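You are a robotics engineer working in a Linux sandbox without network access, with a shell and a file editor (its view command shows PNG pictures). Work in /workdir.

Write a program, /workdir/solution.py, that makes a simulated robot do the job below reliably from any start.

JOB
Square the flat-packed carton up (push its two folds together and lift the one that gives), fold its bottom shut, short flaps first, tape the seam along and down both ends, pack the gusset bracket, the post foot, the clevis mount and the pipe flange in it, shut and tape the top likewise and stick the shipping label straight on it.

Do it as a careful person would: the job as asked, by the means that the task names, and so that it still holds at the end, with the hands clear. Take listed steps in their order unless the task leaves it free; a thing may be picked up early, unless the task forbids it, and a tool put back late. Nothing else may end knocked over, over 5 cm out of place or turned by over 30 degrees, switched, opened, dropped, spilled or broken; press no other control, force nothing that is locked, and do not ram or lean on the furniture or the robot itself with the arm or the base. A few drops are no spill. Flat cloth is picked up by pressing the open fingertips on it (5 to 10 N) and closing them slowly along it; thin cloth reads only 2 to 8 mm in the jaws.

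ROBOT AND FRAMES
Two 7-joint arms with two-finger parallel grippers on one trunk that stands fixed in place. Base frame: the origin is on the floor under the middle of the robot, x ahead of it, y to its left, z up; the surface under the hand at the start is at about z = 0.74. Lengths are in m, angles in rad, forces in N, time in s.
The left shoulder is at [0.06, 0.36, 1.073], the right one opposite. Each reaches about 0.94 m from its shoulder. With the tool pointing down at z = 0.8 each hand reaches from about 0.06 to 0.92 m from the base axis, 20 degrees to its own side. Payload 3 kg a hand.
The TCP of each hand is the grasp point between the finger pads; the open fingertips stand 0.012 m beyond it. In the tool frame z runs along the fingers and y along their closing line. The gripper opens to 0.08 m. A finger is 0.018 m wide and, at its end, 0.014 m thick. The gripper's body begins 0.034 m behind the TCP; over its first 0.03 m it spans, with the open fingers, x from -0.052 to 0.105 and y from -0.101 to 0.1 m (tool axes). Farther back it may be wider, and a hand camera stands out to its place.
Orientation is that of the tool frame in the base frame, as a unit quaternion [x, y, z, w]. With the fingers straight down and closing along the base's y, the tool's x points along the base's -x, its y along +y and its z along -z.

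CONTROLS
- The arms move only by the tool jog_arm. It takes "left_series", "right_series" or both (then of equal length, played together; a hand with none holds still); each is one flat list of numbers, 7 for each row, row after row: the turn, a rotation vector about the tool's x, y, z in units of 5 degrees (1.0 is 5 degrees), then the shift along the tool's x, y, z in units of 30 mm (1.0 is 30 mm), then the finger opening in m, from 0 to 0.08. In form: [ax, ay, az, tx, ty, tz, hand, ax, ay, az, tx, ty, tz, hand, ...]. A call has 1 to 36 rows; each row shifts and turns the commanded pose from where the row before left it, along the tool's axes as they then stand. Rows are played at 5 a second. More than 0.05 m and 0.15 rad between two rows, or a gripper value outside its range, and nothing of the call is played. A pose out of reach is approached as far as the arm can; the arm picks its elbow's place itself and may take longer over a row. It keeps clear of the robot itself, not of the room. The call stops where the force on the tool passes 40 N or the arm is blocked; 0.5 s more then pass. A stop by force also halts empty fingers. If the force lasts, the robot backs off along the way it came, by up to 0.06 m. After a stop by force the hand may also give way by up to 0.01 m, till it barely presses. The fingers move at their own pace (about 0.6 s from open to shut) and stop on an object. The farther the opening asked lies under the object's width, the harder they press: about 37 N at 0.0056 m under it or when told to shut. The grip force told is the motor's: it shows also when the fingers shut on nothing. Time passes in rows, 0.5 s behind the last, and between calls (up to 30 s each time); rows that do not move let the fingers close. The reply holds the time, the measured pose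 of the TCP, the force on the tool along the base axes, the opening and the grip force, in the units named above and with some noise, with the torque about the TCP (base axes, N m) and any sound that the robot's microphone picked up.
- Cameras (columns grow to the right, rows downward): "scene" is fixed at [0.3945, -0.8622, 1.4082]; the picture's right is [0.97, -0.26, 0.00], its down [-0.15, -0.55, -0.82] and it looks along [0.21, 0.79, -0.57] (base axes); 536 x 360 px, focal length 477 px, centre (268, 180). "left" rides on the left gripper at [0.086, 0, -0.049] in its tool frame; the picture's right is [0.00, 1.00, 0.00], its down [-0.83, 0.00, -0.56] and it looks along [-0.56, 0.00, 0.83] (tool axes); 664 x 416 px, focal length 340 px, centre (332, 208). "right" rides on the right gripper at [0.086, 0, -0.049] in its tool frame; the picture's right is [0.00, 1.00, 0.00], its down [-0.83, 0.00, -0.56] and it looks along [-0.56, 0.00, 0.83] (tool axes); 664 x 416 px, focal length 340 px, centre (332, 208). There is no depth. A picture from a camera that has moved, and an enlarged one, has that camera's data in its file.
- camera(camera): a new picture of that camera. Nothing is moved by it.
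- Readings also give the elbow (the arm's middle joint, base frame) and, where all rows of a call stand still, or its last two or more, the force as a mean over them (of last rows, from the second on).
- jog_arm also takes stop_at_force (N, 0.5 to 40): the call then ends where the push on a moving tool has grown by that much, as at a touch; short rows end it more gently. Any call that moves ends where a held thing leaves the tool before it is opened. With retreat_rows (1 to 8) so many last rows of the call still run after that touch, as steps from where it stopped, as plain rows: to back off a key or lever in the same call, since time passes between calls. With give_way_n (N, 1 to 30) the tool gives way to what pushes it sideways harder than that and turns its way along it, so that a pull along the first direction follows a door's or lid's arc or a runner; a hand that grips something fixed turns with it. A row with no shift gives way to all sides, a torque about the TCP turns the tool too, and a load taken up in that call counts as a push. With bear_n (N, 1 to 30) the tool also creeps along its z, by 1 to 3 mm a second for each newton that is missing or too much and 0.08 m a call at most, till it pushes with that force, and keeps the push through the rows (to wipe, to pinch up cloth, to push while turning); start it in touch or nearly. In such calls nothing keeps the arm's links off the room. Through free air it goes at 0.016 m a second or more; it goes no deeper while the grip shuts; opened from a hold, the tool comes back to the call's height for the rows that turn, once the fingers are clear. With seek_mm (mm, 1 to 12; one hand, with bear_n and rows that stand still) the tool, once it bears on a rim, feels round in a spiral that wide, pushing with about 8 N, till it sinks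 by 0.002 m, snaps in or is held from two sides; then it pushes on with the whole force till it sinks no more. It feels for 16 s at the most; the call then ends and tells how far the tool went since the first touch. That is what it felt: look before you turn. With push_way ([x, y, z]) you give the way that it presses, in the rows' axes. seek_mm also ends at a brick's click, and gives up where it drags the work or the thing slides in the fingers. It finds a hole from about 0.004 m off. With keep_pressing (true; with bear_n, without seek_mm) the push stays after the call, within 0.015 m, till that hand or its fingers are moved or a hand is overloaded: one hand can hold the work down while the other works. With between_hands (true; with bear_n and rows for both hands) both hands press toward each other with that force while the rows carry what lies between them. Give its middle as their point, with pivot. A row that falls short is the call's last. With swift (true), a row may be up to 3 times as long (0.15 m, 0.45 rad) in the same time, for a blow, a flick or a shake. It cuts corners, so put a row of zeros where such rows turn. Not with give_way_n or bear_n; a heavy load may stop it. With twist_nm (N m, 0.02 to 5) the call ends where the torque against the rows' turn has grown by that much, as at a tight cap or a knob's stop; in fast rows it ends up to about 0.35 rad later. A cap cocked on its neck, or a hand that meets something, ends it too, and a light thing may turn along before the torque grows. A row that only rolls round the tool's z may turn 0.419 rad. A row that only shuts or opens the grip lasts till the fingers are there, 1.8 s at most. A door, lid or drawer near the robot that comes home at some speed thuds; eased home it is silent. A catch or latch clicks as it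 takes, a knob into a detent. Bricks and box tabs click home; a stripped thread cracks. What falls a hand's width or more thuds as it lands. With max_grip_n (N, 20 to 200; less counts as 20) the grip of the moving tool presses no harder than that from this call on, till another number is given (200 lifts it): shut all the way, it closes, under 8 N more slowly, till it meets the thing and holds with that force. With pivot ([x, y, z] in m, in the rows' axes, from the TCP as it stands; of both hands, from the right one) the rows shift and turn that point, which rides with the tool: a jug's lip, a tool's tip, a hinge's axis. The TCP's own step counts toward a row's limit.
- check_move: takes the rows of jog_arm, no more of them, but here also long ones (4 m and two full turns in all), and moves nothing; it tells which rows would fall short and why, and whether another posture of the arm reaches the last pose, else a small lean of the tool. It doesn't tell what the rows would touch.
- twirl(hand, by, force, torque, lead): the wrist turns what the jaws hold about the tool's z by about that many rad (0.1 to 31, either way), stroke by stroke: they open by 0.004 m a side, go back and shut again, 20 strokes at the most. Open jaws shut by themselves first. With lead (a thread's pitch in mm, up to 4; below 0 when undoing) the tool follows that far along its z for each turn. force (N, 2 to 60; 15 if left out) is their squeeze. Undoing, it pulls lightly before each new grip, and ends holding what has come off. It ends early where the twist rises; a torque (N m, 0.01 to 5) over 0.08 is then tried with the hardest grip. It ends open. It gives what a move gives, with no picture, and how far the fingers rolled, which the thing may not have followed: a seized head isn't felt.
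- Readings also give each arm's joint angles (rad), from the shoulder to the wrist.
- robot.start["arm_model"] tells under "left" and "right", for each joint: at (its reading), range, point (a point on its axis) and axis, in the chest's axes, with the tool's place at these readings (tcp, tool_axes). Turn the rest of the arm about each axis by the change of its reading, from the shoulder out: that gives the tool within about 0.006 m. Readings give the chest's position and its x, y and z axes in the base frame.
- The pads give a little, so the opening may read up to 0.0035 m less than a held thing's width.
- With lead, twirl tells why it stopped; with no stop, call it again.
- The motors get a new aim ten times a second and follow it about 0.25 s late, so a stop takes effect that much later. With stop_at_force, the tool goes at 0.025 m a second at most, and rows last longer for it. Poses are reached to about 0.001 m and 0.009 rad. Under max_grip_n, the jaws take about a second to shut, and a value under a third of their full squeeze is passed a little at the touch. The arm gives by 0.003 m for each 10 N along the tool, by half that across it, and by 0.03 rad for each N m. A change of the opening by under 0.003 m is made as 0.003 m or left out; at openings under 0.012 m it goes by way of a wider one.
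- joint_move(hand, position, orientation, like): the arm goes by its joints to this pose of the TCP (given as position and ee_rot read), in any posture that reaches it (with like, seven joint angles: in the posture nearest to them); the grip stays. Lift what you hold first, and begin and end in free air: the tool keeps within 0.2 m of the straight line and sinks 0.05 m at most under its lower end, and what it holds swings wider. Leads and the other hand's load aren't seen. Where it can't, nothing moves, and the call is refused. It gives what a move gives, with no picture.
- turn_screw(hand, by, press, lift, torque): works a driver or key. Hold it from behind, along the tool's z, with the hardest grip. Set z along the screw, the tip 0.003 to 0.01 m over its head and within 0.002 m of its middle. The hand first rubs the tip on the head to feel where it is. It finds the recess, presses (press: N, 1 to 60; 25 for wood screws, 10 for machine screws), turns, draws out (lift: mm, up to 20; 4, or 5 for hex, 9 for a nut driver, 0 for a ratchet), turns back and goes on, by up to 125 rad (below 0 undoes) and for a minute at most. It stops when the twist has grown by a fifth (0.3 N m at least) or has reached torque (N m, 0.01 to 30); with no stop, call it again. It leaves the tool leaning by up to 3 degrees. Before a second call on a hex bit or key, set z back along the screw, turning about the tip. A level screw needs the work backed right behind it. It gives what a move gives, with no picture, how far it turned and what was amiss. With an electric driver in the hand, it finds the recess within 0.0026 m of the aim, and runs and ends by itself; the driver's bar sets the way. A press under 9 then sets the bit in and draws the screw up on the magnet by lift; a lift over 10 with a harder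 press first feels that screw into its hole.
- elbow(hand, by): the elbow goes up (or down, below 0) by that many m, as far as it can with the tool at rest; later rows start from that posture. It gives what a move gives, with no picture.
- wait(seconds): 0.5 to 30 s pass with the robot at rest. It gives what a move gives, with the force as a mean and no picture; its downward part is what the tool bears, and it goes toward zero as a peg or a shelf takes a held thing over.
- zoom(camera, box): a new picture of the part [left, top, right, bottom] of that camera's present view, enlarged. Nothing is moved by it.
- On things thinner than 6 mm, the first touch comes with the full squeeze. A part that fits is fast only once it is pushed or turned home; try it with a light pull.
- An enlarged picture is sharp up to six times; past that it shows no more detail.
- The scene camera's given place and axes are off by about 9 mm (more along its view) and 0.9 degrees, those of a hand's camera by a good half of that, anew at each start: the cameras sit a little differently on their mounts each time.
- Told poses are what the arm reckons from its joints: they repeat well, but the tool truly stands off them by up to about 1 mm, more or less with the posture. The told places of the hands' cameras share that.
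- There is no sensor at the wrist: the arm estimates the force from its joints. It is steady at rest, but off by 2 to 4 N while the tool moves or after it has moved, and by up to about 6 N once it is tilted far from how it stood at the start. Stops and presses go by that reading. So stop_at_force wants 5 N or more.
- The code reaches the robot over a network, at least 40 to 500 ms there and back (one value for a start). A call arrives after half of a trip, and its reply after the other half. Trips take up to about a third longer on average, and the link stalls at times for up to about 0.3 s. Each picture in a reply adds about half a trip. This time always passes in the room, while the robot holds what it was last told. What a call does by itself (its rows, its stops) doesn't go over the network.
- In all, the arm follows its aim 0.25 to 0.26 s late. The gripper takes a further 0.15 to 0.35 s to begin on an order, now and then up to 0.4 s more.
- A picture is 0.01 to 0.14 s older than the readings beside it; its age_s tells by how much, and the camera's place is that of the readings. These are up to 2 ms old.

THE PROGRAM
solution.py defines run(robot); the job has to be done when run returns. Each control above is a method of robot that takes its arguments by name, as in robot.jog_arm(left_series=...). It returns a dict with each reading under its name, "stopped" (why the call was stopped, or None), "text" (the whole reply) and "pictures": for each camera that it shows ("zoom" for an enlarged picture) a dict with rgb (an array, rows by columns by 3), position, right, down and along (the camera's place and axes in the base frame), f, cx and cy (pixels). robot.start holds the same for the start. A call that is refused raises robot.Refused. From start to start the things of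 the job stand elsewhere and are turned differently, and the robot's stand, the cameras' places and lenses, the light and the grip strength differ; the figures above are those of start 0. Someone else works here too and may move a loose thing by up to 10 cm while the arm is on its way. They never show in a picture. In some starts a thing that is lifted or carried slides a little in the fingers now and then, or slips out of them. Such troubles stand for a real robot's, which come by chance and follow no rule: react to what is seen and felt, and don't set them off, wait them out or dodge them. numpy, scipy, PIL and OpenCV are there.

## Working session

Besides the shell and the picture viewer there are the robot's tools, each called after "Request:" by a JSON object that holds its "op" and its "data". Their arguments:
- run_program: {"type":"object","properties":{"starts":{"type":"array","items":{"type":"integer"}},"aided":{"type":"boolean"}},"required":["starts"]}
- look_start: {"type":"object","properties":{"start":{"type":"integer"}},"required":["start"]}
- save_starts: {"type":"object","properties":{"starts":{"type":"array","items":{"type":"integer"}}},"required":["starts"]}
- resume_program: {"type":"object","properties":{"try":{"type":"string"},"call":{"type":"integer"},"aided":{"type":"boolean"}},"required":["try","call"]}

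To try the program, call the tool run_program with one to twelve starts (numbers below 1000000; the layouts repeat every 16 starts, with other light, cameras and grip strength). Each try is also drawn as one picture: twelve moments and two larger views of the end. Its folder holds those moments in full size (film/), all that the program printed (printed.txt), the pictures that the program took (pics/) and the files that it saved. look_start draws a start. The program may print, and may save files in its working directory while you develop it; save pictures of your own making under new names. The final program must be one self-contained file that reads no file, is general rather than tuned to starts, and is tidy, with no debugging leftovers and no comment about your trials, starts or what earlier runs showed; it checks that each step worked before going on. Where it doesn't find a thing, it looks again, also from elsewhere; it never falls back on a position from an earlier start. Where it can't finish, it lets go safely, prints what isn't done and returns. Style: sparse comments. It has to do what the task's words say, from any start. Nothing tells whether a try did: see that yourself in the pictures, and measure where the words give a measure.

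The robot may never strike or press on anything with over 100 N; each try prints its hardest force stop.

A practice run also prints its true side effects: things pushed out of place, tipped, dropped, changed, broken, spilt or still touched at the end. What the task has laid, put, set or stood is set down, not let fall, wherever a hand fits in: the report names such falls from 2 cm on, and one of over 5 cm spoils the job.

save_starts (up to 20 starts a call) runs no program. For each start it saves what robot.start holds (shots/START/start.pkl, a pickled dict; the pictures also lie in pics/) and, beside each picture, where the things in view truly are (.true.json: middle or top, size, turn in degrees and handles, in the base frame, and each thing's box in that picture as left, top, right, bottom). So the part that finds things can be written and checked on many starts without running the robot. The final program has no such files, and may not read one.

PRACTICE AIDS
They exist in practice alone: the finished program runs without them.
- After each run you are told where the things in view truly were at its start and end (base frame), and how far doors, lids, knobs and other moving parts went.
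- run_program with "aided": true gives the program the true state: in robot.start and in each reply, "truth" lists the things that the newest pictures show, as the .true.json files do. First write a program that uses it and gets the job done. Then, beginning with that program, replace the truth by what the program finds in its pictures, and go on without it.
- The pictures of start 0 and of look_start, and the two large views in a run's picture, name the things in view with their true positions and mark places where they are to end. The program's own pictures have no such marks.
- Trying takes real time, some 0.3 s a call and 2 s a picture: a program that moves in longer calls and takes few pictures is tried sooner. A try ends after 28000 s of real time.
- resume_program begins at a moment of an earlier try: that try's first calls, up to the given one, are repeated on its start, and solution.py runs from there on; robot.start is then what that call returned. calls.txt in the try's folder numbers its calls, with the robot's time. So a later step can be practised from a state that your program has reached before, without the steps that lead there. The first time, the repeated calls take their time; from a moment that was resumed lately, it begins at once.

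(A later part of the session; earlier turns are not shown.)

```bash
cd /workdir && sed -n 286,608p src/40_job.py
```

```text
                    and self.reaches_down_to(pose, turned)):
                break
        else:
            raise Trouble(f'there is no free spot for the {name}')
        self.take_part(name, grip)
        way = np.linspace(at_height(place, 0), spot, 20)[:, None] + cylinder(0, 0, .05, [0])
        self.carry(name, (yaw, turned), grip[1], pose[0], pose[0][2] + now[cell(way)].max() - TABLE + .02)
        self.set_down(name, goal)
        self.parts[name] = goal

    def clear_way(self, name):
        for _ in range(4):
            if not self.in_the_way(name, self.parts[name], self.heights(name, *self.open_boxes())):
                return
            self.park(name)
        raise Trouble(f'the {name} cannot be got into the open')

    def make_room(self):
        for name in sorted(PARTS, key=lambda name: -self.parts[name][1]):
            self.handle(self.clear_way, name)

    # ------------------------------------------------------------ squaring up

    def draw(self, start, end, first_yaw, last_yaw):
        """Slides a thing over the table under the right hand's open fingertips, pressed on it at start."""
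        hands, start = self.hands, start + FINGERTIP
        hands.above(right=(start, down(first_yaw), .08))
        hands.go(right=(start + .02 * Z,))
        hands.go(right=(start,), step=.008)
        hands.go(right=[(start,)] * 4, bear=10)
        start = hands.aim['right'][0]
        end = at_height(end, start[2])
        hands.go(right=[(start + (end - start) * .7,), (end, down(last_yaw))], step=.012, turn=4, bear=10)
        hands.go(right=(hands.aim['right'][0] + .03 * Z,), step=.01)

    def slide_flat(self):
        """Draws the flat carton to where both its folds are free."""
        goal = self.opening_place
        self.hands.withdraw()
        self.draw(flat_middle(self.lying) + .015 * Z, flat_middle(goal), self.lying[2] + 90, goal[2] + 90)
        self.look_at_lying(vec(*goal, 2))

    def unfold(self):
        """Pushes the folds together and lifts the right one, past square, as the card springs back."""
        hands, turn = self.hands, rot(Z, self.lying[2] + 90)
        fold = at_height(self.lying, TABLE)

        def poses(corner, squeeze=.012, lift=0.):
            tilt = np.clip(corner - 42, 11, 33)
            left = vec(0, -squeeze / 2, max(.004, .0015 + .018 * sin(tilt)) + lift)
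            right = vec(0, .001 + squeeze / 2 - LONG - SHORT * cos(corner), .0093 + SHORT * sin(corner) + lift)
            return {'left': by_tip(fold + turn @ left, turn @ rot(X, -tilt) @ down(-90), vec(-.009, 0, .012), .05),
                    'right': by_tip(fold + turn @ right, turn @ rot(X, 18) @ down(-90), vec(.009, 0, .012), .05)}

        hands.above(**poses(0, -.016))
        hands.both(poses(0, -.016, .03))
        hands.both(poses(0, -.016), step=.008)
        hands.both(poses(0), step=.005)
        corners = *range(4, 85, 4), *range(78, 31, -6)
        hands.both(*[poses(corner, lift=np.clip(corner - 32, 0, 8) * .0004) for corner in corners], step=.012)
        hands.go(step=.02, **{hand: (hands.aim[hand][0] + turn @ vec(0, .02 * side, .01),) for hand, side in SIDE.items()})
        self.look_at_lying(vec(*self.lying[:3], 36))

    def open_up(self):
        self.look_at_lying(self.lying)
        if self.lying[3] < 25:
            for _ in range(3):
                if apart(self.lying, self.opening_place) > .02 or abs(self.lying[2] - self.opening_place[2]) > 6:
                    self.slide_flat()
            self.unfold()
        if self.lying[3] < 25:
            raise Trouble('the carton has not opened')
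        self.stand_up()

    def stand_up(self):
        """Takes the carton by the upper of its bottom flaps and stands it bottom up on the work place."""
        hands, (_, _, yaw, corner) = self.hands, self.lying
        along, depth = along_fold(self.lying), rot(Z, yaw) @ Y
        point = (at_height(self.lying, TABLE + 1.5 * BOARD + SHORT * sin(corner) + .012)
                 + along * (SHORT * cos(corner) + LONG / 2 - .04) - depth * (HALF_WALL + .055))
        axes = rot(Z, yaw) @ rot(X, 62) @ down()
        hands.above(right=(point - .05 * depth, axes, .07))
        hands.go(right=(point - .055 * depth + .005 * Z,))
        hands.go(right=[(point - .005 * Z,), (point, axes, .035)], step=.02)
        hands.grip(right=0)
        try:
            if not hands.holds('right', BOARD):
                raise Trouble('the flap is not gripped')
            goal = self.work + rot(Z, WORK_YAW) @ vec(SHORT * cos(corner) / 2 - .04, SHORT * sin(corner) / 2, TABLE + .232)
            hands.go(right=[(point + .08 * Z,), (point + .17 * Z, rot(Z, yaw) @ rot(X, 35) @ down()),
                            (goal + .04 * Z, down(WORK_YAW))], step=.025, turn=6)
            hands.go(right=(goal - .015 * Z,), step=.006, feel=6)
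        finally:
            hands.grip(right=.05)
            hands.go(right=(hands.aim['right'][0] - .07 * hands.aim['right'][1][:, 2],))

    def shear(self):
        """Holds the two short flaps and bends the corners past square and back."""
        hands, box = self.hands, self.box

        def pose(hand, share, corner, lean=10, out=.056, opening=0.):
            side, yaw = -SIDE[hand], box.yaw + (WORK_YAW - 4 - box.yaw) * share
            turn = rot(Z, yaw + corner - 90)
            point = (box.centre + (self.work - box.centre) * share + rot(Z, yaw) @ vec(side * LONG / 2, 0, box.rim - BOARD)
                     + turn @ vec(side * (BOARD / 2 + out * sin(lean)), 0, out * cos(lean)))
            return point, turn @ rot(Y, side * lean) @ down(90 * side), opening

        def go(step, *way):
            hands.both(*[{hand: pose(hand, *point) for hand in HANDS} for point in way], step=step, turn=6)

        hands.above(**{hand: pose(hand, 0, box.corner, 0, .15, .05) for hand in reversed(HANDS)})
        go(.025, (0, box.corner, 0, .056, .05))
        try:
            go(.02, (0, box.corner, 0, .056, .02), *[(0, box.corner, 0)] * 2, (0, box.corner))
            if not all(hands.holds(hand, BOARD) for hand in HANDS):
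                raise Trouble('the short flaps are not gripped')
            go(.02, *[(share, box.corner + (130 - box.corner) * share) for share in np.linspace(0, 1, 13)])
            go(.002, *[(1, 142)] * 3)
            go(.02, *[(1, corner) for corner in np.linspace(142, 94, 7)])
        finally:
            hands.grip(left=.04, right=.04)
        go(.02, (1, 94, 10, .13, .04))

    def out_of_square(self, pictures=None):
        box = self.box
        return ((not 86 < box.corner < 98 or apart(box.centre, self.work) > .025 or abs(box.yaw - WORK_YAW) > 7)
                and 'the carton does not stand square on the work place')

    def bend_square(self):
        self.work_on_box(self.shear, lambda: [Box(0, *self.work[:2], WORK_YAW, 90, *self.box.values()[4:]), self.box],
                         self.out_of_square)

    def square_up(self):
        self.attempt(self.open_up, times=4)
        self.look_at_box(Box(0, *self.work[:2], WORK_YAW, self.lying[3]))
        self.bend_square()

    # ------------------------------------------------------------ the flaps

    def spread(self, sides, far):
        """Bends two opposite flaps outward so far that they stay out of the hands' way."""
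        hands, box = self.hands, self.box

        def pose(side, angle, out, gap, lean):
            lean = {FAR: .6 * lean, BACK: min(lean, 13)}.get(side, lean)
            return box.on_flap(side, max(0, box.flaps[side]) if angle is None else angle, out, gap, lean, face=-1)

        def poses(angle, out, gap=0., lean=15):
            return {hand: pose(side, angle, out, gap, lean) for hand, side in zip(HANDS, sides)}

        hands.above(**poses(None, .15, .01, 18))
        hands.both(poses(None, .11, .006, 18), poses(None, .058, .006, 18), step=.03)
        hands.both(*[poses(-angle, .055, lean=15 + max(0, angle - 90) / 4) for angle in np.linspace(0, far, 14)], step=.012)
        hands.both(*[poses(-angle, .055) for angle in (100, 80, 50, 30)], poses(-10, .15, lean=20), step=.02)

    def fold_short_flaps(self):
        hands, box = self.hands, self.box
        ways = {}
        for hand, side, lean in (('left', NEAR, 24), ('right', FAR, 9)):
            def pose(angle, out, more=0.):
                return box.on_flap(side, angle, under_flap(angle, lean, out) + more, lean=lean)
            first = min(box.flaps[side], 20) - np.interp(box.flaps[side], (-69, 0), (7, 14))
            ways[hand] = ([pose(first, .065, .025), pose(first, .065, .003)],
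                          [pose(angle, .06 - max(angle, 0) * .00012) for angle in np.linspace(first, 120, 18)],
                          [pose(angle, .047) for angle in (90, 65, 40)] + [pose(10, .15)])
        hands.above(**{hand: way[0][0] for hand, way in ways.items()})
        for k, step in enumerate((.03, .012, .02)):
            hands.go(step=step, **{hand: way[k] for hand, way in ways.items()})

    def fold_long_flaps(self):
        """The left hand holds the short flaps under the front one, then folds the back one and stays on the seam."""
        hands, box = self.hands, self.box

        def front(angle, out=.06, more=0.):
            return box.on_flap(FRONT, angle, under_flap(angle, 32, out) + more, lean=32, along=-.06, opening=.04)

        def back(angle, out=.06, more=0., gap=0.):
            lean = np.interp(angle, (0, 80), (22, 0))
            axes = rot(Z, box.yaw) @ rot(X, -lean) @ rot(Y, -20) @ down()
            point, upright, _ = box.on_flap(BACK, angle, under_flap(angle, lean, out) + more, gap, along=-.075)
            return by_tip(point + upright @ PAD, axes, PAD + .032 * Y, .05)

        def behind(pose, side):
            first = min(box.flaps[side], 10) - 7
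            return [pose(first + 16, more=.05), pose(first, more=.02), pose(first, more=.003)]

        def arc(pose, side, end):
            return [pose(angle, .066 - max(0, angle + 20) * .00022) for angle in np.linspace(min(box.flaps[side], 10) - 5, end, 15)]

        def over(along, across, above):
            return by_tip(box.at(along, across, above), down(box.yaw - 90), PAD, .08)

        hands.above(right=front(-25, .2), left=over(0, .048, .15))
        hands.go(step=.03, left=over(0, .048, .07 if box.flaps[BACK] < 0 else .1), right=behind(front, FRONT))
        if box.flaps[BACK] < 0:
            hands.go(step=.008, left=over(0, .048, .0055))
        hands.go(step=.012, right=arc(front, FRONT, 60))
        hands.go(step=.02, left=[over(0, .055, .09), over(-.02, .14, .13)], right=[front(60, .049), front(75, .045)])
        hands.go(step=.004, right=front(85, .043))
        hands.go(step=.03, left=[back(-30, .17)] + behind(back, BACK))
        hands.go(step=.012, left=arc(back, BACK, 75))
        hands.go(step=.004, left=[back(85, .045), back(90, .045, gap=-.005)])
        hands.go(step=.02, right=[front(60), front(0, .15)])

    def spread_until(self, sides, far):
        self.work_on_box(lambda: self.spread(sides, far), lambda: [self.box.having(-far / 2, *sides), self.box],
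                         lambda _: max(self.box.flaps[side] for side in sides) > 20 - far / 2 and 'a flap is not spread')

    def shut_short_flaps(self):
        self.work_on_box(self.fold_short_flaps, lambda: [self.box.having(60, NEAR, FAR), self.box],
                         lambda _: min(self.box.flaps[NEAR], self.box.flaps[FAR]) < 30 and 'a short flap is not folded')

    # ------------------------------------------------------------ taping

    def look_for_gun(self):
        """Gives True where the gun lies overturned."""
        def find(pictures):
            for overturned, finder in enumerate((find_gun, find_overturned_gun)):
                place = finder(pictures[-1:])
                if place is not None:
                    return place, overturned
            return None

        near = ('right', at_height(self.gun, 1.1) - .14 * X, at_height(self.gun, TABLE), 0)
        self.gun, overturned = self.seek('tape gun', find, [near] + RIGHT_VIEWS + WIDE_VIEWS)
        return overturned

    def restore_gun(self):
        """Finds the gun, and puts it back as it lay if it has left its place."""
        for _ in range(6):
            overturned = self.look_for_gun()
            turn, slack = wrap(self.gun_rest[2] - self.gun[2]), 1 + overturned
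            if apart(self.gun, self.gun_rest) > .015 * slack or abs(turn) > 8 * slack:
                self.draw_gun(GUN_ROLL * (1, -1 if overturned else 1, 1), turn)
            elif overturned:
                self.turn_gun_over()
            else:
                return
            self.gun = self.gun_rest
        raise Trouble('the tape gun is not in its place')

    def draw_gun(self, roll, turn):
        start, end = (placed([roll], *place)[0] for place in (self.gun, self.gun_rest))
        heights = relief(self.crates, self.box.solids() if self.box else [])
        yaws = [yaw for yaw in range(-75, 200, 15) if -80 < yaw + turn < 200]
        yaw = max(yaws, key=lambda yaw: min(headroom(heights, (start + FINGERTIP, down(yaw), .08)), 0) - 1e-6 * abs(yaw + turn / 2))
        self.draw(start, end, yaw, yaw + turn)

    def turn_gun_over(self):
        """Held loosely by the end of its handle, the gun swings through the fingers and is laid on its other side."""
        hands, yaw = self.hands, min(self.gun_rest[2], 0)

        def arc(place, side, turn, angles):
            return [(placed([vec(.153 - .29 * cos(angle), .017 * side, .29 * sin(angle))], *place)[0], down(place[2] + turn))
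                    for angle in angles]

        lifting, laying = arc(self.gun, 1, 0, range(7, 68, 5)), arc((*self.gun_rest[:2], yaw), -1, 180, range(77, 6, -5))
        hands.above(right=(*lifting[0], .05))
        hands.go(right=shifted(lifting[0], .04 * Z))
        hands.go(right=lifting[0], step=.01, feel=10)
        hands.limit_grip('right', 20)
        try:
            hands.go(right=[(None, None, 0)] * 8)
            if not hands.holds('right', HANDLE):
                raise Trouble('the tape gun is not gripped')
            top = at_height(laying[2][0], 1.13)
            hands.go(right=lifting + [(top,), (top, down(yaw + 90)), (top, down(yaw + 90) @ rot(Y, -65))], step=.02, turn=5)
            hands.go(right=[(top, down(yaw + 90)), (top, laying[0][1])] + laying, step=.015, turn=5)
        finally:
            hands.grip(right=.05)
            hands.limit_grip('right', 200)
        hands.go(right=(hands.aim['right'][0] + .15 * Z,))

    def gun_grip(self, place):
        pose = placed([GUN_GRIP], *place)[0], down(place[2]) @ rot(Y, GUN_TILT), .05
        return shifted(pose, np.clip(.002 - headroom(relief(self.crates, []), pose), 0, .012) * Z, .05)

    def take_gun(self):
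        """Gives the roller's place in the frame of a tool that stands square to the gun."""
        hands = self.hands
        pose = self.gun_grip(self.gun)
        hands.swing('right', at_height(pose[0], 1.02), pose[1])
        hands.go(right=[shifted(pose, .1 * Z, .08)] * 3)
        place, found = refit(GUN_RED, self.gun, [hands.picture('right')], Picture.scarlet)
        if found < .35 or apart(place, self.gun) > .012:
            raise Trouble('the tape gun is not where it was')
        self.gun, pose = place, self.gun_grip(place)
        hands.go(right=shifted(pose, .04 * Z, .05))
        hands.go(right=pose, step=.01, feel=10)
        hands.grip(right=0)
        if not hands.holds('right', HANDLE) or hands.pose('right')[0][2] > pose[0][2] + .005:
            hands.grip(right=.05)
            raise Trouble('the tape gun is not gripped')
        return down(place[2]).T @ (placed([GUN_ROLLER], *place)[0] - hands.aim['right'][0])

    def raise_gun(self, roller):
        """Brings the gun roller down over the carton's far end and gives its droop in the fingers."""
        hands, box = self.hands, self.box
        hands.go(right=(hands.aim['right'][0] + .22 * Z,), step=.03)
        hands.go(right=[(box.at(.11, 0, .07), rot(Z, box.yaw) @ frame(Y, X))] * 3, tip=roller, turn=6)
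        hands.raise_elbow('right')
        droop = gun_droop(hands.picture('right'))
        if not hands.holds('right', HANDLE) or droop is None or not -24 < droop < 14:
            raise Trouble('the tape gun has slipped')
        return droop

    def run_tape(self, roller, droop):
        """Up the far wall, along the seam and down the near wall, where tilting the gun cuts the tape."""
        hands, box = self.hands, self.box
        ahead, shift, roller = rot(Z, box.yaw) @ X, np.zeros(3), rot(Y, droop) @ roller
        grip, width = hands.reply['right_finger_force'], hands.opening('right')

        def roll(step, *way):
            hands.go(right=[(box.at(along, 0, above) + shift, rot(Z, box.yaw) @ rot(Y, -lean) @ frame(Y, X) @ rot(Y, -droop))
                            for along, above, lean in way], tip=roller, step=step, turn=4 if step < .02 else 6)

        def press_on_wall(along, above, lean, depth):
            """Until the arm gives way, or the gun prises the fingers apart, by some millimetres at the roller."""
            inward = -np.sign(along) * ahead
            for _ in range(4):
                roll(.003, (along, above, lean))
                give = (by_tip(*hands.aim['right'][:2], -roller)[0] - by_tip(*hands.pose('right'), -roller)[0]) @ inward
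                give += np.clip((hands.opening('right') - width) / .016 * abs(hands.aim['right'][1][2] @ roller), 0, depth)
```

```bash
cd /workdir && cat src/30_robot.py
```

```text
# ---------------------------------------------------------------- arms and hands

SAFE = 1.07
JOINT_ROOM = vec(.1, .1, .1, .15, .1, .3, .5)
CAMERA_PLACE = vec(.086, 0, -.049)
CAMERA_AXES = np.column_stack([Y, unit((-.8275, 0, -.5614)), unit((-.5614, 0, .8275))])


class Arm:
    def __init__(self, model, chest, swing):
        self.home, self.limits, self.swing = vec(*model['at']), np.array(model['range']), swing
        self.points, self.axes = np.add(model['point'], chest), np.array([unit(axis) for axis in model['axis']])
        self.tcp, self.tool = np.add(model['tcp'], chest), Rotation.from_matrix(np.transpose(model['tool_axes'])).as_matrix()

    def forward(self, angles):
        turn, shift, points, axes = np.eye(3), np.zeros(3), [], []
        steps = Rotation.from_rotvec(self.axes * (angles - self.home)[:, None]).as_matrix()
        for point, axis, step in zip(self.points, self.axes, steps):
            points.append(turn @ point + shift)
            axes.append(turn @ axis)
            turn, shift = turn @ step, shift + turn @ (point - step @ point)
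        return turn @ self.tcp + shift, turn @ self.tool, np.array(points), np.array(axes)

    def approach(self, point, tool, angles, swing):
        """Joint angles for the pose, with the elbow leaning right by swing, and the miss that is left."""
        for _ in range(60):
            tcp, now, points, axes = self.forward(angles)
            line = unit(points[5] - points[0])
            side = unit(np.cross(line, Z))
            normal = side * cos(swing) - np.cross(side, line) * sin(swing)
            elbow = np.r_[np.cross(axes[:3], points[3] - points[:3]) @ normal, 0, 0, 0, 0]
            slopes = np.vstack([np.cross(axes, tcp - points).T, .3 * axes.T, .3 * elbow])
            miss = np.r_[point - tcp, .3 * Rotation.from_matrix(tool @ now.T).as_rotvec(),
                         .3 * (points[0] - points[3]) @ normal]
            if abs(miss).max() < 3e-4:
                break
            step = np.linalg.solve(slopes.T @ slopes + 3e-4 * np.eye(7), slopes.T @ miss)
            angles = np.clip(angles + step * min(1, .25 / (abs(step).max() + 1e-9)), *self.limits.T)
        return angles, np.linalg.norm(miss[:6])

    def posture(self, point, tool, swing=None):
        swing = self.swing if swing is None else swing
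        tries = [self.approach(point, tool, vec(0, .5, 0, 2, 0, 1.2, wrist), swing) for wrist in (0, -2.4, 1.4)]
        return min(tries, key=lambda t: max(t[1], .002) + 1e-4 * (abs(t[0][6] + .785) + abs(t[0][4])))

    def reaches(self, point, tool, wrist=None):
        """Whether the pose is reached with ease and, if wrist is given, with the last joint wound about that far."""
        angles, miss = self.posture(point, tool)
        return (miss < .001 and angles[3] > .6 and (abs(angles[:, None] - self.limits).min(axis=1) > JOINT_ROOM).all()
                and (wrist is None or abs(np.degrees(angles[6]) - wrist) < 100))

    def within_reach(self, point, tool):
        """The point, or one nearer to the shoulder where the arm would fall short of it."""
        for _ in range(8):
            if self.posture(point, tool)[1] < .001:
                break
            point = point + .02 * unit(at_height(self.points[0] - point, 0))
        return point


def between(first, second, share):
    """The pose a share of the way from the first to the second, with the second's opening."""
    turn = Rotation.from_matrix(first[1].T @ second[1]).as_rotvec()
    return first[0] + (second[0] - first[0]) * share, first[1] @ Rotation.from_rotvec(turn * share).as_matrix(), second[2]


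def by_tip(point, axes, tip, opening=None):
    return point - axes @ tip, axes, opening


def shifted(pose, shift, opening=None):
    return pose[0] + shift, pose[1], opening


class Hands:
    """Moves the hands through poses (point, axes, opening); what is None or left out stays as it is."""

    def __init__(self, robot):
        self.robot, self.reply = robot, robot.start
        self.arms = {hand: Arm(robot.start['arm_model'][hand], robot.start['chest position'], swing)
                     for hand, swing in zip(HANDS, (0, 25))}
        self.cameras = {hand: Camera() for hand in HANDS}
        self.aim = {hand: (*self.pose(hand), .08) for hand in HANDS}
        self.divide, self.safe = -.15, SAFE
        self.rips = 0

    def pose(self, hand):
        return vec(*self.reply[hand + '_position']), Rotation.from_quat(self.reply[hand + '_ee_rot']).as_matrix()

    def force(self, hand):
        return vec(*self.reply[hand + '_force'])

    def opening(self, hand):
        return self.reply[hand + '_opening']

    def holds(self, hand, width):
        return max(width - .005, width * .4) < self.opening(hand) < width + .004

    def go(self, step=.045, turn=8, tip=np.zeros(3), feel=None, bear=None, hitches=0, **ways):
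        """The tool point `tip` goes by rows of at most step and turn. Gives True where it ended at a felt touch."""
        ways = {hand: way if isinstance(way, list) else [way] for hand, way in ways.items()}
        last = {hand: by_tip(*self.aim[hand][:2], -tip, self.aim[hand][2]) for hand in ways}
        rows = {hand: [] for hand in ways}
        for k in range(max(map(len, ways.values()))):
            goal, count = {}, 1
            for hand, way in ways.items():
                given = (*way[min(k, len(way) - 1)], None, None)
                goal[hand] = tuple(old if new is None else new for old, new in zip(last[hand], given))
                distance = np.linalg.norm(goal[hand][0] - last[hand][0])
                angle = Rotation.from_matrix(last[hand][1].T @ goal[hand][1]).magnitude()
                needed = max(distance / step, np.degrees(angle) / turn, (distance + angle * np.linalg.norm(tip)) / .048)
                count = max(count, int(np.ceil(needed - 1e-6)))
            for hand in ways:
                steps = [between(last[hand], goal[hand], (n + 1) / count) for n in range(count)]
                rows[hand] += [by_tip(point, axes, tip, opening) for point, axes, opening in steps]
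            last = goal
        options = {name: value for name, value in (('stop_at_force', feel), ('bear_n', bear)) if value}
        return self.play(rows, options, hitches)

    def play(self, rows, options, hitches):
        """Where an arm falls a little short of a row, the rest is played from where it got."""
        part = {hand: way[:36] for hand, way in rows.items()}
        series = {hand + '_series': self.series(hand, way) for hand, way in part.items()}
        self.reply = self.robot.jog_arm(**series, **options)
        text, stopped, played = self.reply['text'], self.reply['stopped'], min(map(len, part.values()))
        self.rips += ''.join(re.findall(r'heard:.*', text)).count('rip')
        hitch = re.search(r'(?:stopped in row|out of reach.*?row) (\d+).*', text)
        played = min(played, int(hitch[1])) if hitch else played
        for hand, way in part.items():
            unsure = hitch or stopped or 'bear_n' in options
            self.aim[hand] = (*self.pose(hand), way[played - 1][2]) if unsure else way[-1]
        if 'as much as was asked' in text:
            return True
        if 'left the tool' in text:
            raise Trouble('what was held has left the fingers')
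        if hitch or stopped:
            behind = max(np.linalg.norm(self.aim[hand][0] - way[played - 1][0]) for hand, way in part.items())
            if not hitch or not re.search('blocked|out of reach', hitch[0]) or behind > .035 or hitches > 5:
                raise Trouble(hitch[0] if hitch else stopped)
        rest = {hand: way[played:] for hand, way in rows.items() if way[played:]}
        return bool(rest) and self.go(step=.049, turn=8.4, feel=options.get('stop_at_force'), bear=options.get('bear_n'),
                                      hitches=hitches + bool(hitch), **rest)

    def series(self, hand, way):
        numbers = []
        for (point, axes, _), (goal, turned, opening) in zip([self.aim[hand]] + way, way):
            turn = np.degrees(Rotation.from_matrix(axes.T @ turned).as_rotvec())
            numbers += [*turn / 5, *axes.T @ (goal - point) / .03, min(opening, .08)]
        return [float(number) for number in numbers]

    def both(self, *way, **options):
        """Moves the two hands through a way of {hand: pose}."""
        return self.go(**{hand: [poses[hand] for poses in way] for hand in HANDS}, **options)

    def limit_grip(self, hand, force):
        series = self.series(hand, [self.aim[hand]])
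        self.reply = self.robot.jog_arm(**{hand + '_series': series}, max_grip_n=force)

    def grip(self, **openings):
        self.go(**{hand: [(None, None, opening)] * 3 for hand, opening in openings.items()})

    def by_joints(self, hand, point, axes, angles):
        """Gives False, and moves nothing, where no way is found."""
        try:
            self.reply = self.robot.joint_move(hand=hand, position=point.tolist(), like=angles.tolist(),
                                               orientation=Rotation.from_matrix(axes).as_quat().tolist())
        except self.robot.Refused:
            return False
        self.aim[hand] = (*(self.pose(hand) if self.reply['stopped'] else (point, axes)), self.aim[hand][2])
        if self.reply['stopped']:
            raise Trouble(self.reply['stopped'])
        return True

    def swing(self, hand, point, axes, elbow=None):
        """A move by the joints through free air, if need be by way of postures in between."""
        arm, start = self.arms[hand], vec(*self.reply[hand + '_joint angles'])
        angles, miss = arm.posture(point, axes, elbow)
        for share in (.25, .5, .75, None):
            if self.by_joints(hand, point, axes, angles):
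                return
            if share is None or miss > .003:
                raise Trouble(f'the {hand} arm finds no way')
            midway = start + (angles - start) * share
            tcp, tool = arm.forward(midway)[:2]
            self.by_joints(hand, at_height(tcp, max(tcp[2], self.safe + .03)), tool, midway)

    def raise_elbow(self, hand):
        """Brings an elbow that has sunk outward back up, which keeps the wrist from stretching."""
        arm = self.arms[hand]
        rise = arm.forward(arm.posture(*self.pose(hand))[0])[2][3, 2] - self.reply[hand + '_elbow'][2]
        if rise > .015:
            with contextlib.suppress(self.robot.Refused):
                self.reply = self.robot.elbow(hand=hand, by=float(rise))

    def beside(self, hand, point, room=.22):
        side = SIDE[hand]
        return vec(point[0], self.divide + side * max(side * (point[1] - self.divide), room), max(point[2], self.safe))

    def withdraw(self, *hands, room=.22):
        """Straight up, then out to each hand's own side."""
        points = {hand: self.aim[hand][0] for hand in hands or HANDS}
        ways = {hand: [(at_height(point, max(point[2], self.safe - .02)),), (self.beside(hand, point, room),)]
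                for hand, point in points.items() if np.linalg.norm(self.beside(hand, point, room) - point) > .005}
        try:
            if ways:
                self.go(**ways)
        except Trouble:
            for hand in ways:
                self.swing(hand, self.beside(hand, self.aim[hand][0], room), self.aim[hand][1])

    def above(self, **poses):
        self.withdraw(*poses)
        for hand in set(HANDS) - set(poses):
            self.withdraw(hand, room=.38)
        for hand, pose in poses.items():
            self.swing(hand, self.arms[hand].within_reach(self.beside(hand, pose[0]), pose[1]), pose[1])
        self.go(**{hand: (at_height(pose[0], max(pose[0][2], self.safe - .02)), *pose[1:]) for hand, pose in poses.items()})

    def picture(self, hand):
        return Picture(self.robot.camera(camera=hand)['pictures'][hand], self.cameras[hand])

    def view(self, hand, eye, target, yaw):
        """A picture of the target from the eye, or from as near to it as the arm gets with ease."""
        shoulder = at_height(self.arms[hand].points[0], eye[2])
        for _ in range(12):
            axes = frame(target - eye, rot(Z, yaw) @ Y)
            axes = np.column_stack([axes[:, 1], -axes[:, 0], axes[:, 2]]) @ CAMERA_AXES.T
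            point = eye - axes @ CAMERA_PLACE
            if self.arms[hand].reaches(point, axes):
                break
            eye = eye + .025 * unit(shoulder - eye)
        self.swing(hand, point, axes)
        self.go(**{hand: [(None, None, .08)] * 2})
        return self.picture(hand)
```

```bash
cd /workdir && for s in 41 49; do echo == $s; grep -n -E "!!|Interrupted|left the|thud|put_gun_back|lay_gun|tear_off" runs/079_start$s/log.txt | cut -c1-200 | tail -12; done; cat dev.py | head -120
```

```text
== 41
10:45 t70   > stopped in row 4 (left hand): the held thing left the tool
11:45 t70 !! park what was held has left the fingers
57:279 t515 put_gun_back
115:516 t948 put_gun_back
116:521 t957   > heard: thud
117:521 t957   > stopped in row 11 (right hand): the held thing left the tool
118:521 t957 !! put_gun_back what was held has left the fingers
119:521 t957 !! shut_and_tape what was held has left the fingers
== 49
13:84 t141 !! unfold stopped in row 3 (left hand): the force on the tool passed its limit at 40 N (the readings are from after the stop); the commanded pose is now the measured one
46:238 t454 put_gun_back
47:243 t463   > heard: thud
48:243 t463   > stopped in row 12 (right hand): the held thing left the tool
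49:243 t463 !! put_gun_back what was held has left the fingers
50:243 t463 !! shut_and_tape what was held has left the fingers


# ================= development harness (not part of the final program)
import pickle,zlib,base64,traceback,time as _time
np.set_printoptions(suppress=True,linewidth=200)
class Proxy:
    def __init__(s,r): s.r=r; s.start=r.start; s.Refused=r.Refused; s.n=0; s.t=r.start['time']; s.truth={}; s.f=open('log.txt','w'); s.states={}; s.shots=[]; s.pic=0
    def log(s,*a): print('%d t%.0f'%(s.n,s.t),*a,file=s.f,flush=True)
    def __getattr__(s,k):
        def call(**kw):
            s.n+=1; r=getattr(s.r,k)(**kw); s.t=r.get('time',s.t)
            if r.get('truth') and k in('camera','zoom'):
                for t in r['truth']: s.truth[t['name'].replace('flat-packed carton','C').strip()]=dict(t,n=s.n)
            if k in('camera','zoom'):
                p=r['pictures'][kw['camera'] if k=='camera' else 'zoom']; f=sys._getframe(); w=[]
                while f: w+=[f.f_code.co_name] if f.f_code.co_name in vars(Job) else []; f=f.f_back
                s.shots.append(dict(n=s.n,cam=kw['camera'],where=w,pic={a:(np.array(v) if a!='rgb' else cv2.imencode('.png',v)[1]) for a,v in p.items()},truth=r.get('truth'),aim=dict(s.job.hands.aim),box=s.job.box and (s.job.box.turns,*s.job.box.values())))
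            for l in r['text'].split('\n'):
                if not l.startswith(('left_','right_','time','chest')) and 'joints allow' not in l and not('as much as was asked' in l and sys._getframe(3).f_code.co_name in('set_down','stand_up','lay_gun')) and 'stops so far' not in l and k not in('camera','zoom') and l.strip(): s.log('  >',re.sub(r'the force on the tool |; the commanded pose.*|\(the readings.*?\)|, approached as far as the arm can| by as much as was asked|\(1 is at the shoulder\)','',l)[:150])
            if k=='jog_arm' and SPY:
                T={t['name']:t for c in SPY for t in s.r.camera(camera=c)['truth']}; b=s.job.box; M=rot(Z,b.yaw).T; p=vec(*r['right_position']); R=Rotation.from_quat(r['right_ee_rot']).as_matrix(); g=T.get('red tape gun'); c=T.get('flat-packed carton')
                s.log('SPY','L' if 'left_series' in kw else 'R',(M@(p+R@vec(-.175,-.033,0)-b.at(0,0))*1000).round(),g and (R.T@(vec(*g['centre'])-p)*1000).round(),c and (c['centre'],c['yaw']),(M@r['right_force']).round(),(R.T@r['right_moment']).round(2))
            if k=='jog_arm':
                F=[np.linalg.norm(r[h+'_force']) for h in HANDS]; f=sys._getframe()
                while f.f_back and f.f_code.co_name not in vars(Job): f=f.f_back
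                for h in HANDS:
                    q=vec(*r[h+'_joint angles'])
                    if h+'_series' in kw and abs(q[:,None]-s.job.hands.arms[h].limits).min()<.06: s.log('  Q',f.f_code.co_name,h,q.round(2))
                if f.f_code.co_name=='run_tape' and 'right_series' in kw and TAPE_LOG:
                    g=sys._getframe()
                    while g.f_back is not f: g=g.f_back
                    b=s.job.box; M=rot(Z,b.yaw).T; p=vec(*r['right_position'])+Rotation.from_quat(r['right_ee_rot']).as_matrix()@f.f_locals['roller']
                    if g.f_code.co_name!='roll' or TAPE_LOG>1: s.log('  T',g.f_code.co_name,(M@(p-b.at(0,0))*1000).round().astype(int),'shift',(M@f.f_locals['shift']*1000).round().astype(int),'F',(M@r['right_force']).round().astype(int),(M@r['left_force']).round().astype(int),'open %.1f'%(r['right_opening']*1000))
                if 'left_series' in kw and r['left_elbow'][1]>.40: s.log('  E',f.f_code.co_name,np.round(r['left_elbow'],2),np.round(r['left_joint angles'],1))
                if max(F)>FORCE_LOG: s.log('  F',f.f_code.co_name,f.f_lineno,*[np.round(r[h+'_force']).astype(int) for h in HANDS])
            return r
        return call
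import sys
SPY=[]; FORCE_LOG=17; TAPE_LOG=1
def carton_truth(t):
    if 'C' not in t: return ''
    s='C%s y%.0f t%s '%(np.round(t['C']['centre'],3),t['C']['yaw'],t['C']['tilt'])
    for n in sorted(t):
        if 'now' in t[n] and t[n]['n']>=t['C']['n']-3 and abs(t[n]['now'])>1.5: s+=''.join(w[0] if w!='bottom' else 'B' for w in n.split()[1:3])+':%.0f '%t[n]['now']
    return s
def rel(P,h,name):
    t=P.truth.get(name); p,R=P.job.hands.pose(h)
    return t and ((R.T@(vec(*t['centre'])-p)*1000).round(),t['yaw'],t.get('tilt'),P.n-t['n'])
def watch(name):
    f=getattr(Job,name)
    def g(job,*a,**k):
        P=job.hands.robot
        if not name.startswith(('look','follow','metal','draw')):
            P.log(name,*[x if not isinstance(x,tuple) else np.round(x,3) for x in a if isinstance(x,(str,int,tuple)) and name not in('put_gun_back','run_tape')][:2]); h=job.hands; r=h.robot; h.robot=None; reply=h.reply; h.reply={k:v for k,v in reply.items() if k not in('pictures','arm_model','truth')}
            P.states[P.n]=name,zlib.compress(pickle.dumps(plain(job))); h.robot=r; h.reply=reply
        try:
            v=f(job,*a,**k)
            if name=='metal_inside': P.log(' inside',round(float(v),3))
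            if name=='raise_gun':
                d=rel(P,'right','red tape gun'); P.log(' droop',round(v,1),d and (d[0],round(heading((-d[0][0],d[0][2])),1),d[-1]),'grip',job.hands.reply['right_finger_force'])
            return v
        except Trouble as t: P.log('!!',name,t); raise
        finally:
            if name in('look_at_box','follow_box') and job.box: P.log(name,job.box.turns,job.box.values()[:2].round(4),job.box.values()[2:].round().astype(int),LAST,'|',carton_truth(P.truth))
            if name=='look_at_lying': P.log(name,job.lying.round(3),LAST,'|',carton_truth(P.truth))
            if name in('survey','look_for_parts'): P.log(name,job.edge,{n[:4]:(p[:2].round(3).tolist(),n in P.truth and ((p[:2]-P.truth[n]['centre'][:2])*1000).round().tolist()) for n,p in job.parts.items()})
            if name=='take_part': P.log(' took',a[0],'opening',job.hands.opening('left'),LAST,rel(P,'left',a[0]))
    g.__name__=name; setattr(Job,name,g)
def plain(o):
    if type(o).__name__ in('Job','Hands','Arm','Camera','Box','Kind'): return ('OBJ',type(o).__name__,plain(vars(o)))
    return {k:plain(v) for k,v in o.items()} if isinstance(o,dict) else o
def alive(o):
    if isinstance(o,tuple) and len(o)==3 and isinstance(o[0],str) and o[0]=='OBJ':
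        x=object.__new__(globals()[o[1]]); x.__dict__=alive(o[2]); o[1]=='Camera' and setattr(x,'mount',np.r_[x.mount,0,0][:8]); return x
    return {k:alive(v) for k,v in o.items()} if isinstance(o,dict) else o
LAST=[0]; _fit=fit
def fit(*a,**k):
    r=_fit(*a,**k); LAST[0]=round(float(r[1]),2); return r
for _n in 'survey look_for_parts look_at_box look_at_lying follow_box take_part park tug draw shift_box slide_flat unfold stand_up shear spread fold_short_flaps shut_and_tape take_gun raise_gun run_tape put_gun_back quarter_turn pack_part metal_inside take_label lay_label'.split()+WATCH:
    if hasattr(Job,_n): watch(_n)
def run(robot):
    P=Proxy(robot)
    if RESUME:
        n,blob=min(RESUME,key=lambda r:abs(r[0]-robot.start['time']))[1:]; job=alive(pickle.loads(zlib.decompress(base64.b64decode(blob)))); job.hands.robot=P; P.n=n
    else: job=Job(P)
    P.job=job
    try:
        try: main(job,P); P.log('DONE')
        except (Trouble,robot.Refused) as t: print('Stopped',t); P.log('STOPPED',t)
        job.hands.withdraw()
    except Exception: print(traceback.format_exc()[-700:]); P.log(traceback.format_exc()[-900:])
    finally: pickle.dump(P.states,open('states.pkl','wb')); pickle.dump(dict(shots=P.shots,cameras=plain(job.hands.cameras)),open('shots.pkl','wb'))
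```

```bash
cd /workdir && sed -n 44,70p runs/079_start49/log.txt | cut -c1-220; sed -n 236,262p runs/079_start49/calls.txt | cut -c1-200; ls runs/079_start49 runs/079_start49/film; cat runs/079_start49/*.txt | grep -i -E "true|side" | head
```

```text
235 t447   > heard: rip, rip
236 t450   > heard: snap
238 t454 put_gun_back
243 t463   > heard: thud
243 t463   > stopped in row 12 (right hand): the held thing left the tool
243 t463 !! put_gun_back what was held has left the fingers
243 t463 !! shut_and_tape what was held has left the fingers
250 t472 look_at_box 0 [ 0.6083 -0.1581] [-28  89  90  90  85  85] [0.76] | C[ 0.571 -0.224  0.866] y-27 t90 bB:90 bt:2 bw:93 fB:90 lB:90 lw:87 rB:90 rw:87 
310 t594 STOPPED the tape gun is not to be seen
236 449.5 s jog_arm
237 451.1 s jog_arm
238 453.7 s jog_arm
239 454.9 s jog_arm
240 456.8 s jog_arm
241 458.0 s elbow
242 460.0 s jog_arm
243 462.8 s jog_arm
244 467.0 s joint_move
245 468.8 s jog_arm
246 468.9 s camera
247 471.4 s joint_move
248 472.4 s jog_arm
249 472.5 s camera
250 472.6 s camera
251 477.2 s joint_move
252 478.2 s jog_arm
253 478.3 s camera
254 480.7 s jog_arm
255 485.4 s joint_move
256 486.4 s jog_arm
257 486.5 s camera
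258 491.9 s joint_move
259 492.9 s jog_arm
260 493.0 s camera
261 497.3 s joint_move
262 498.3 s jog_arm
runs/079_start49:
calls.txt
film
film.png
log.txt
pics
printed.txt
shots.pkl
solution.py
states.pkl

runs/079_start49/film:
00_0s.png
01_24s.png
02_53s.png
03_82s.png
04_108s.png
05_138s.png
06_187s.png
07_238s.png
08_296s.png
09_368s.png
10_485s.png
11_597s.png
```

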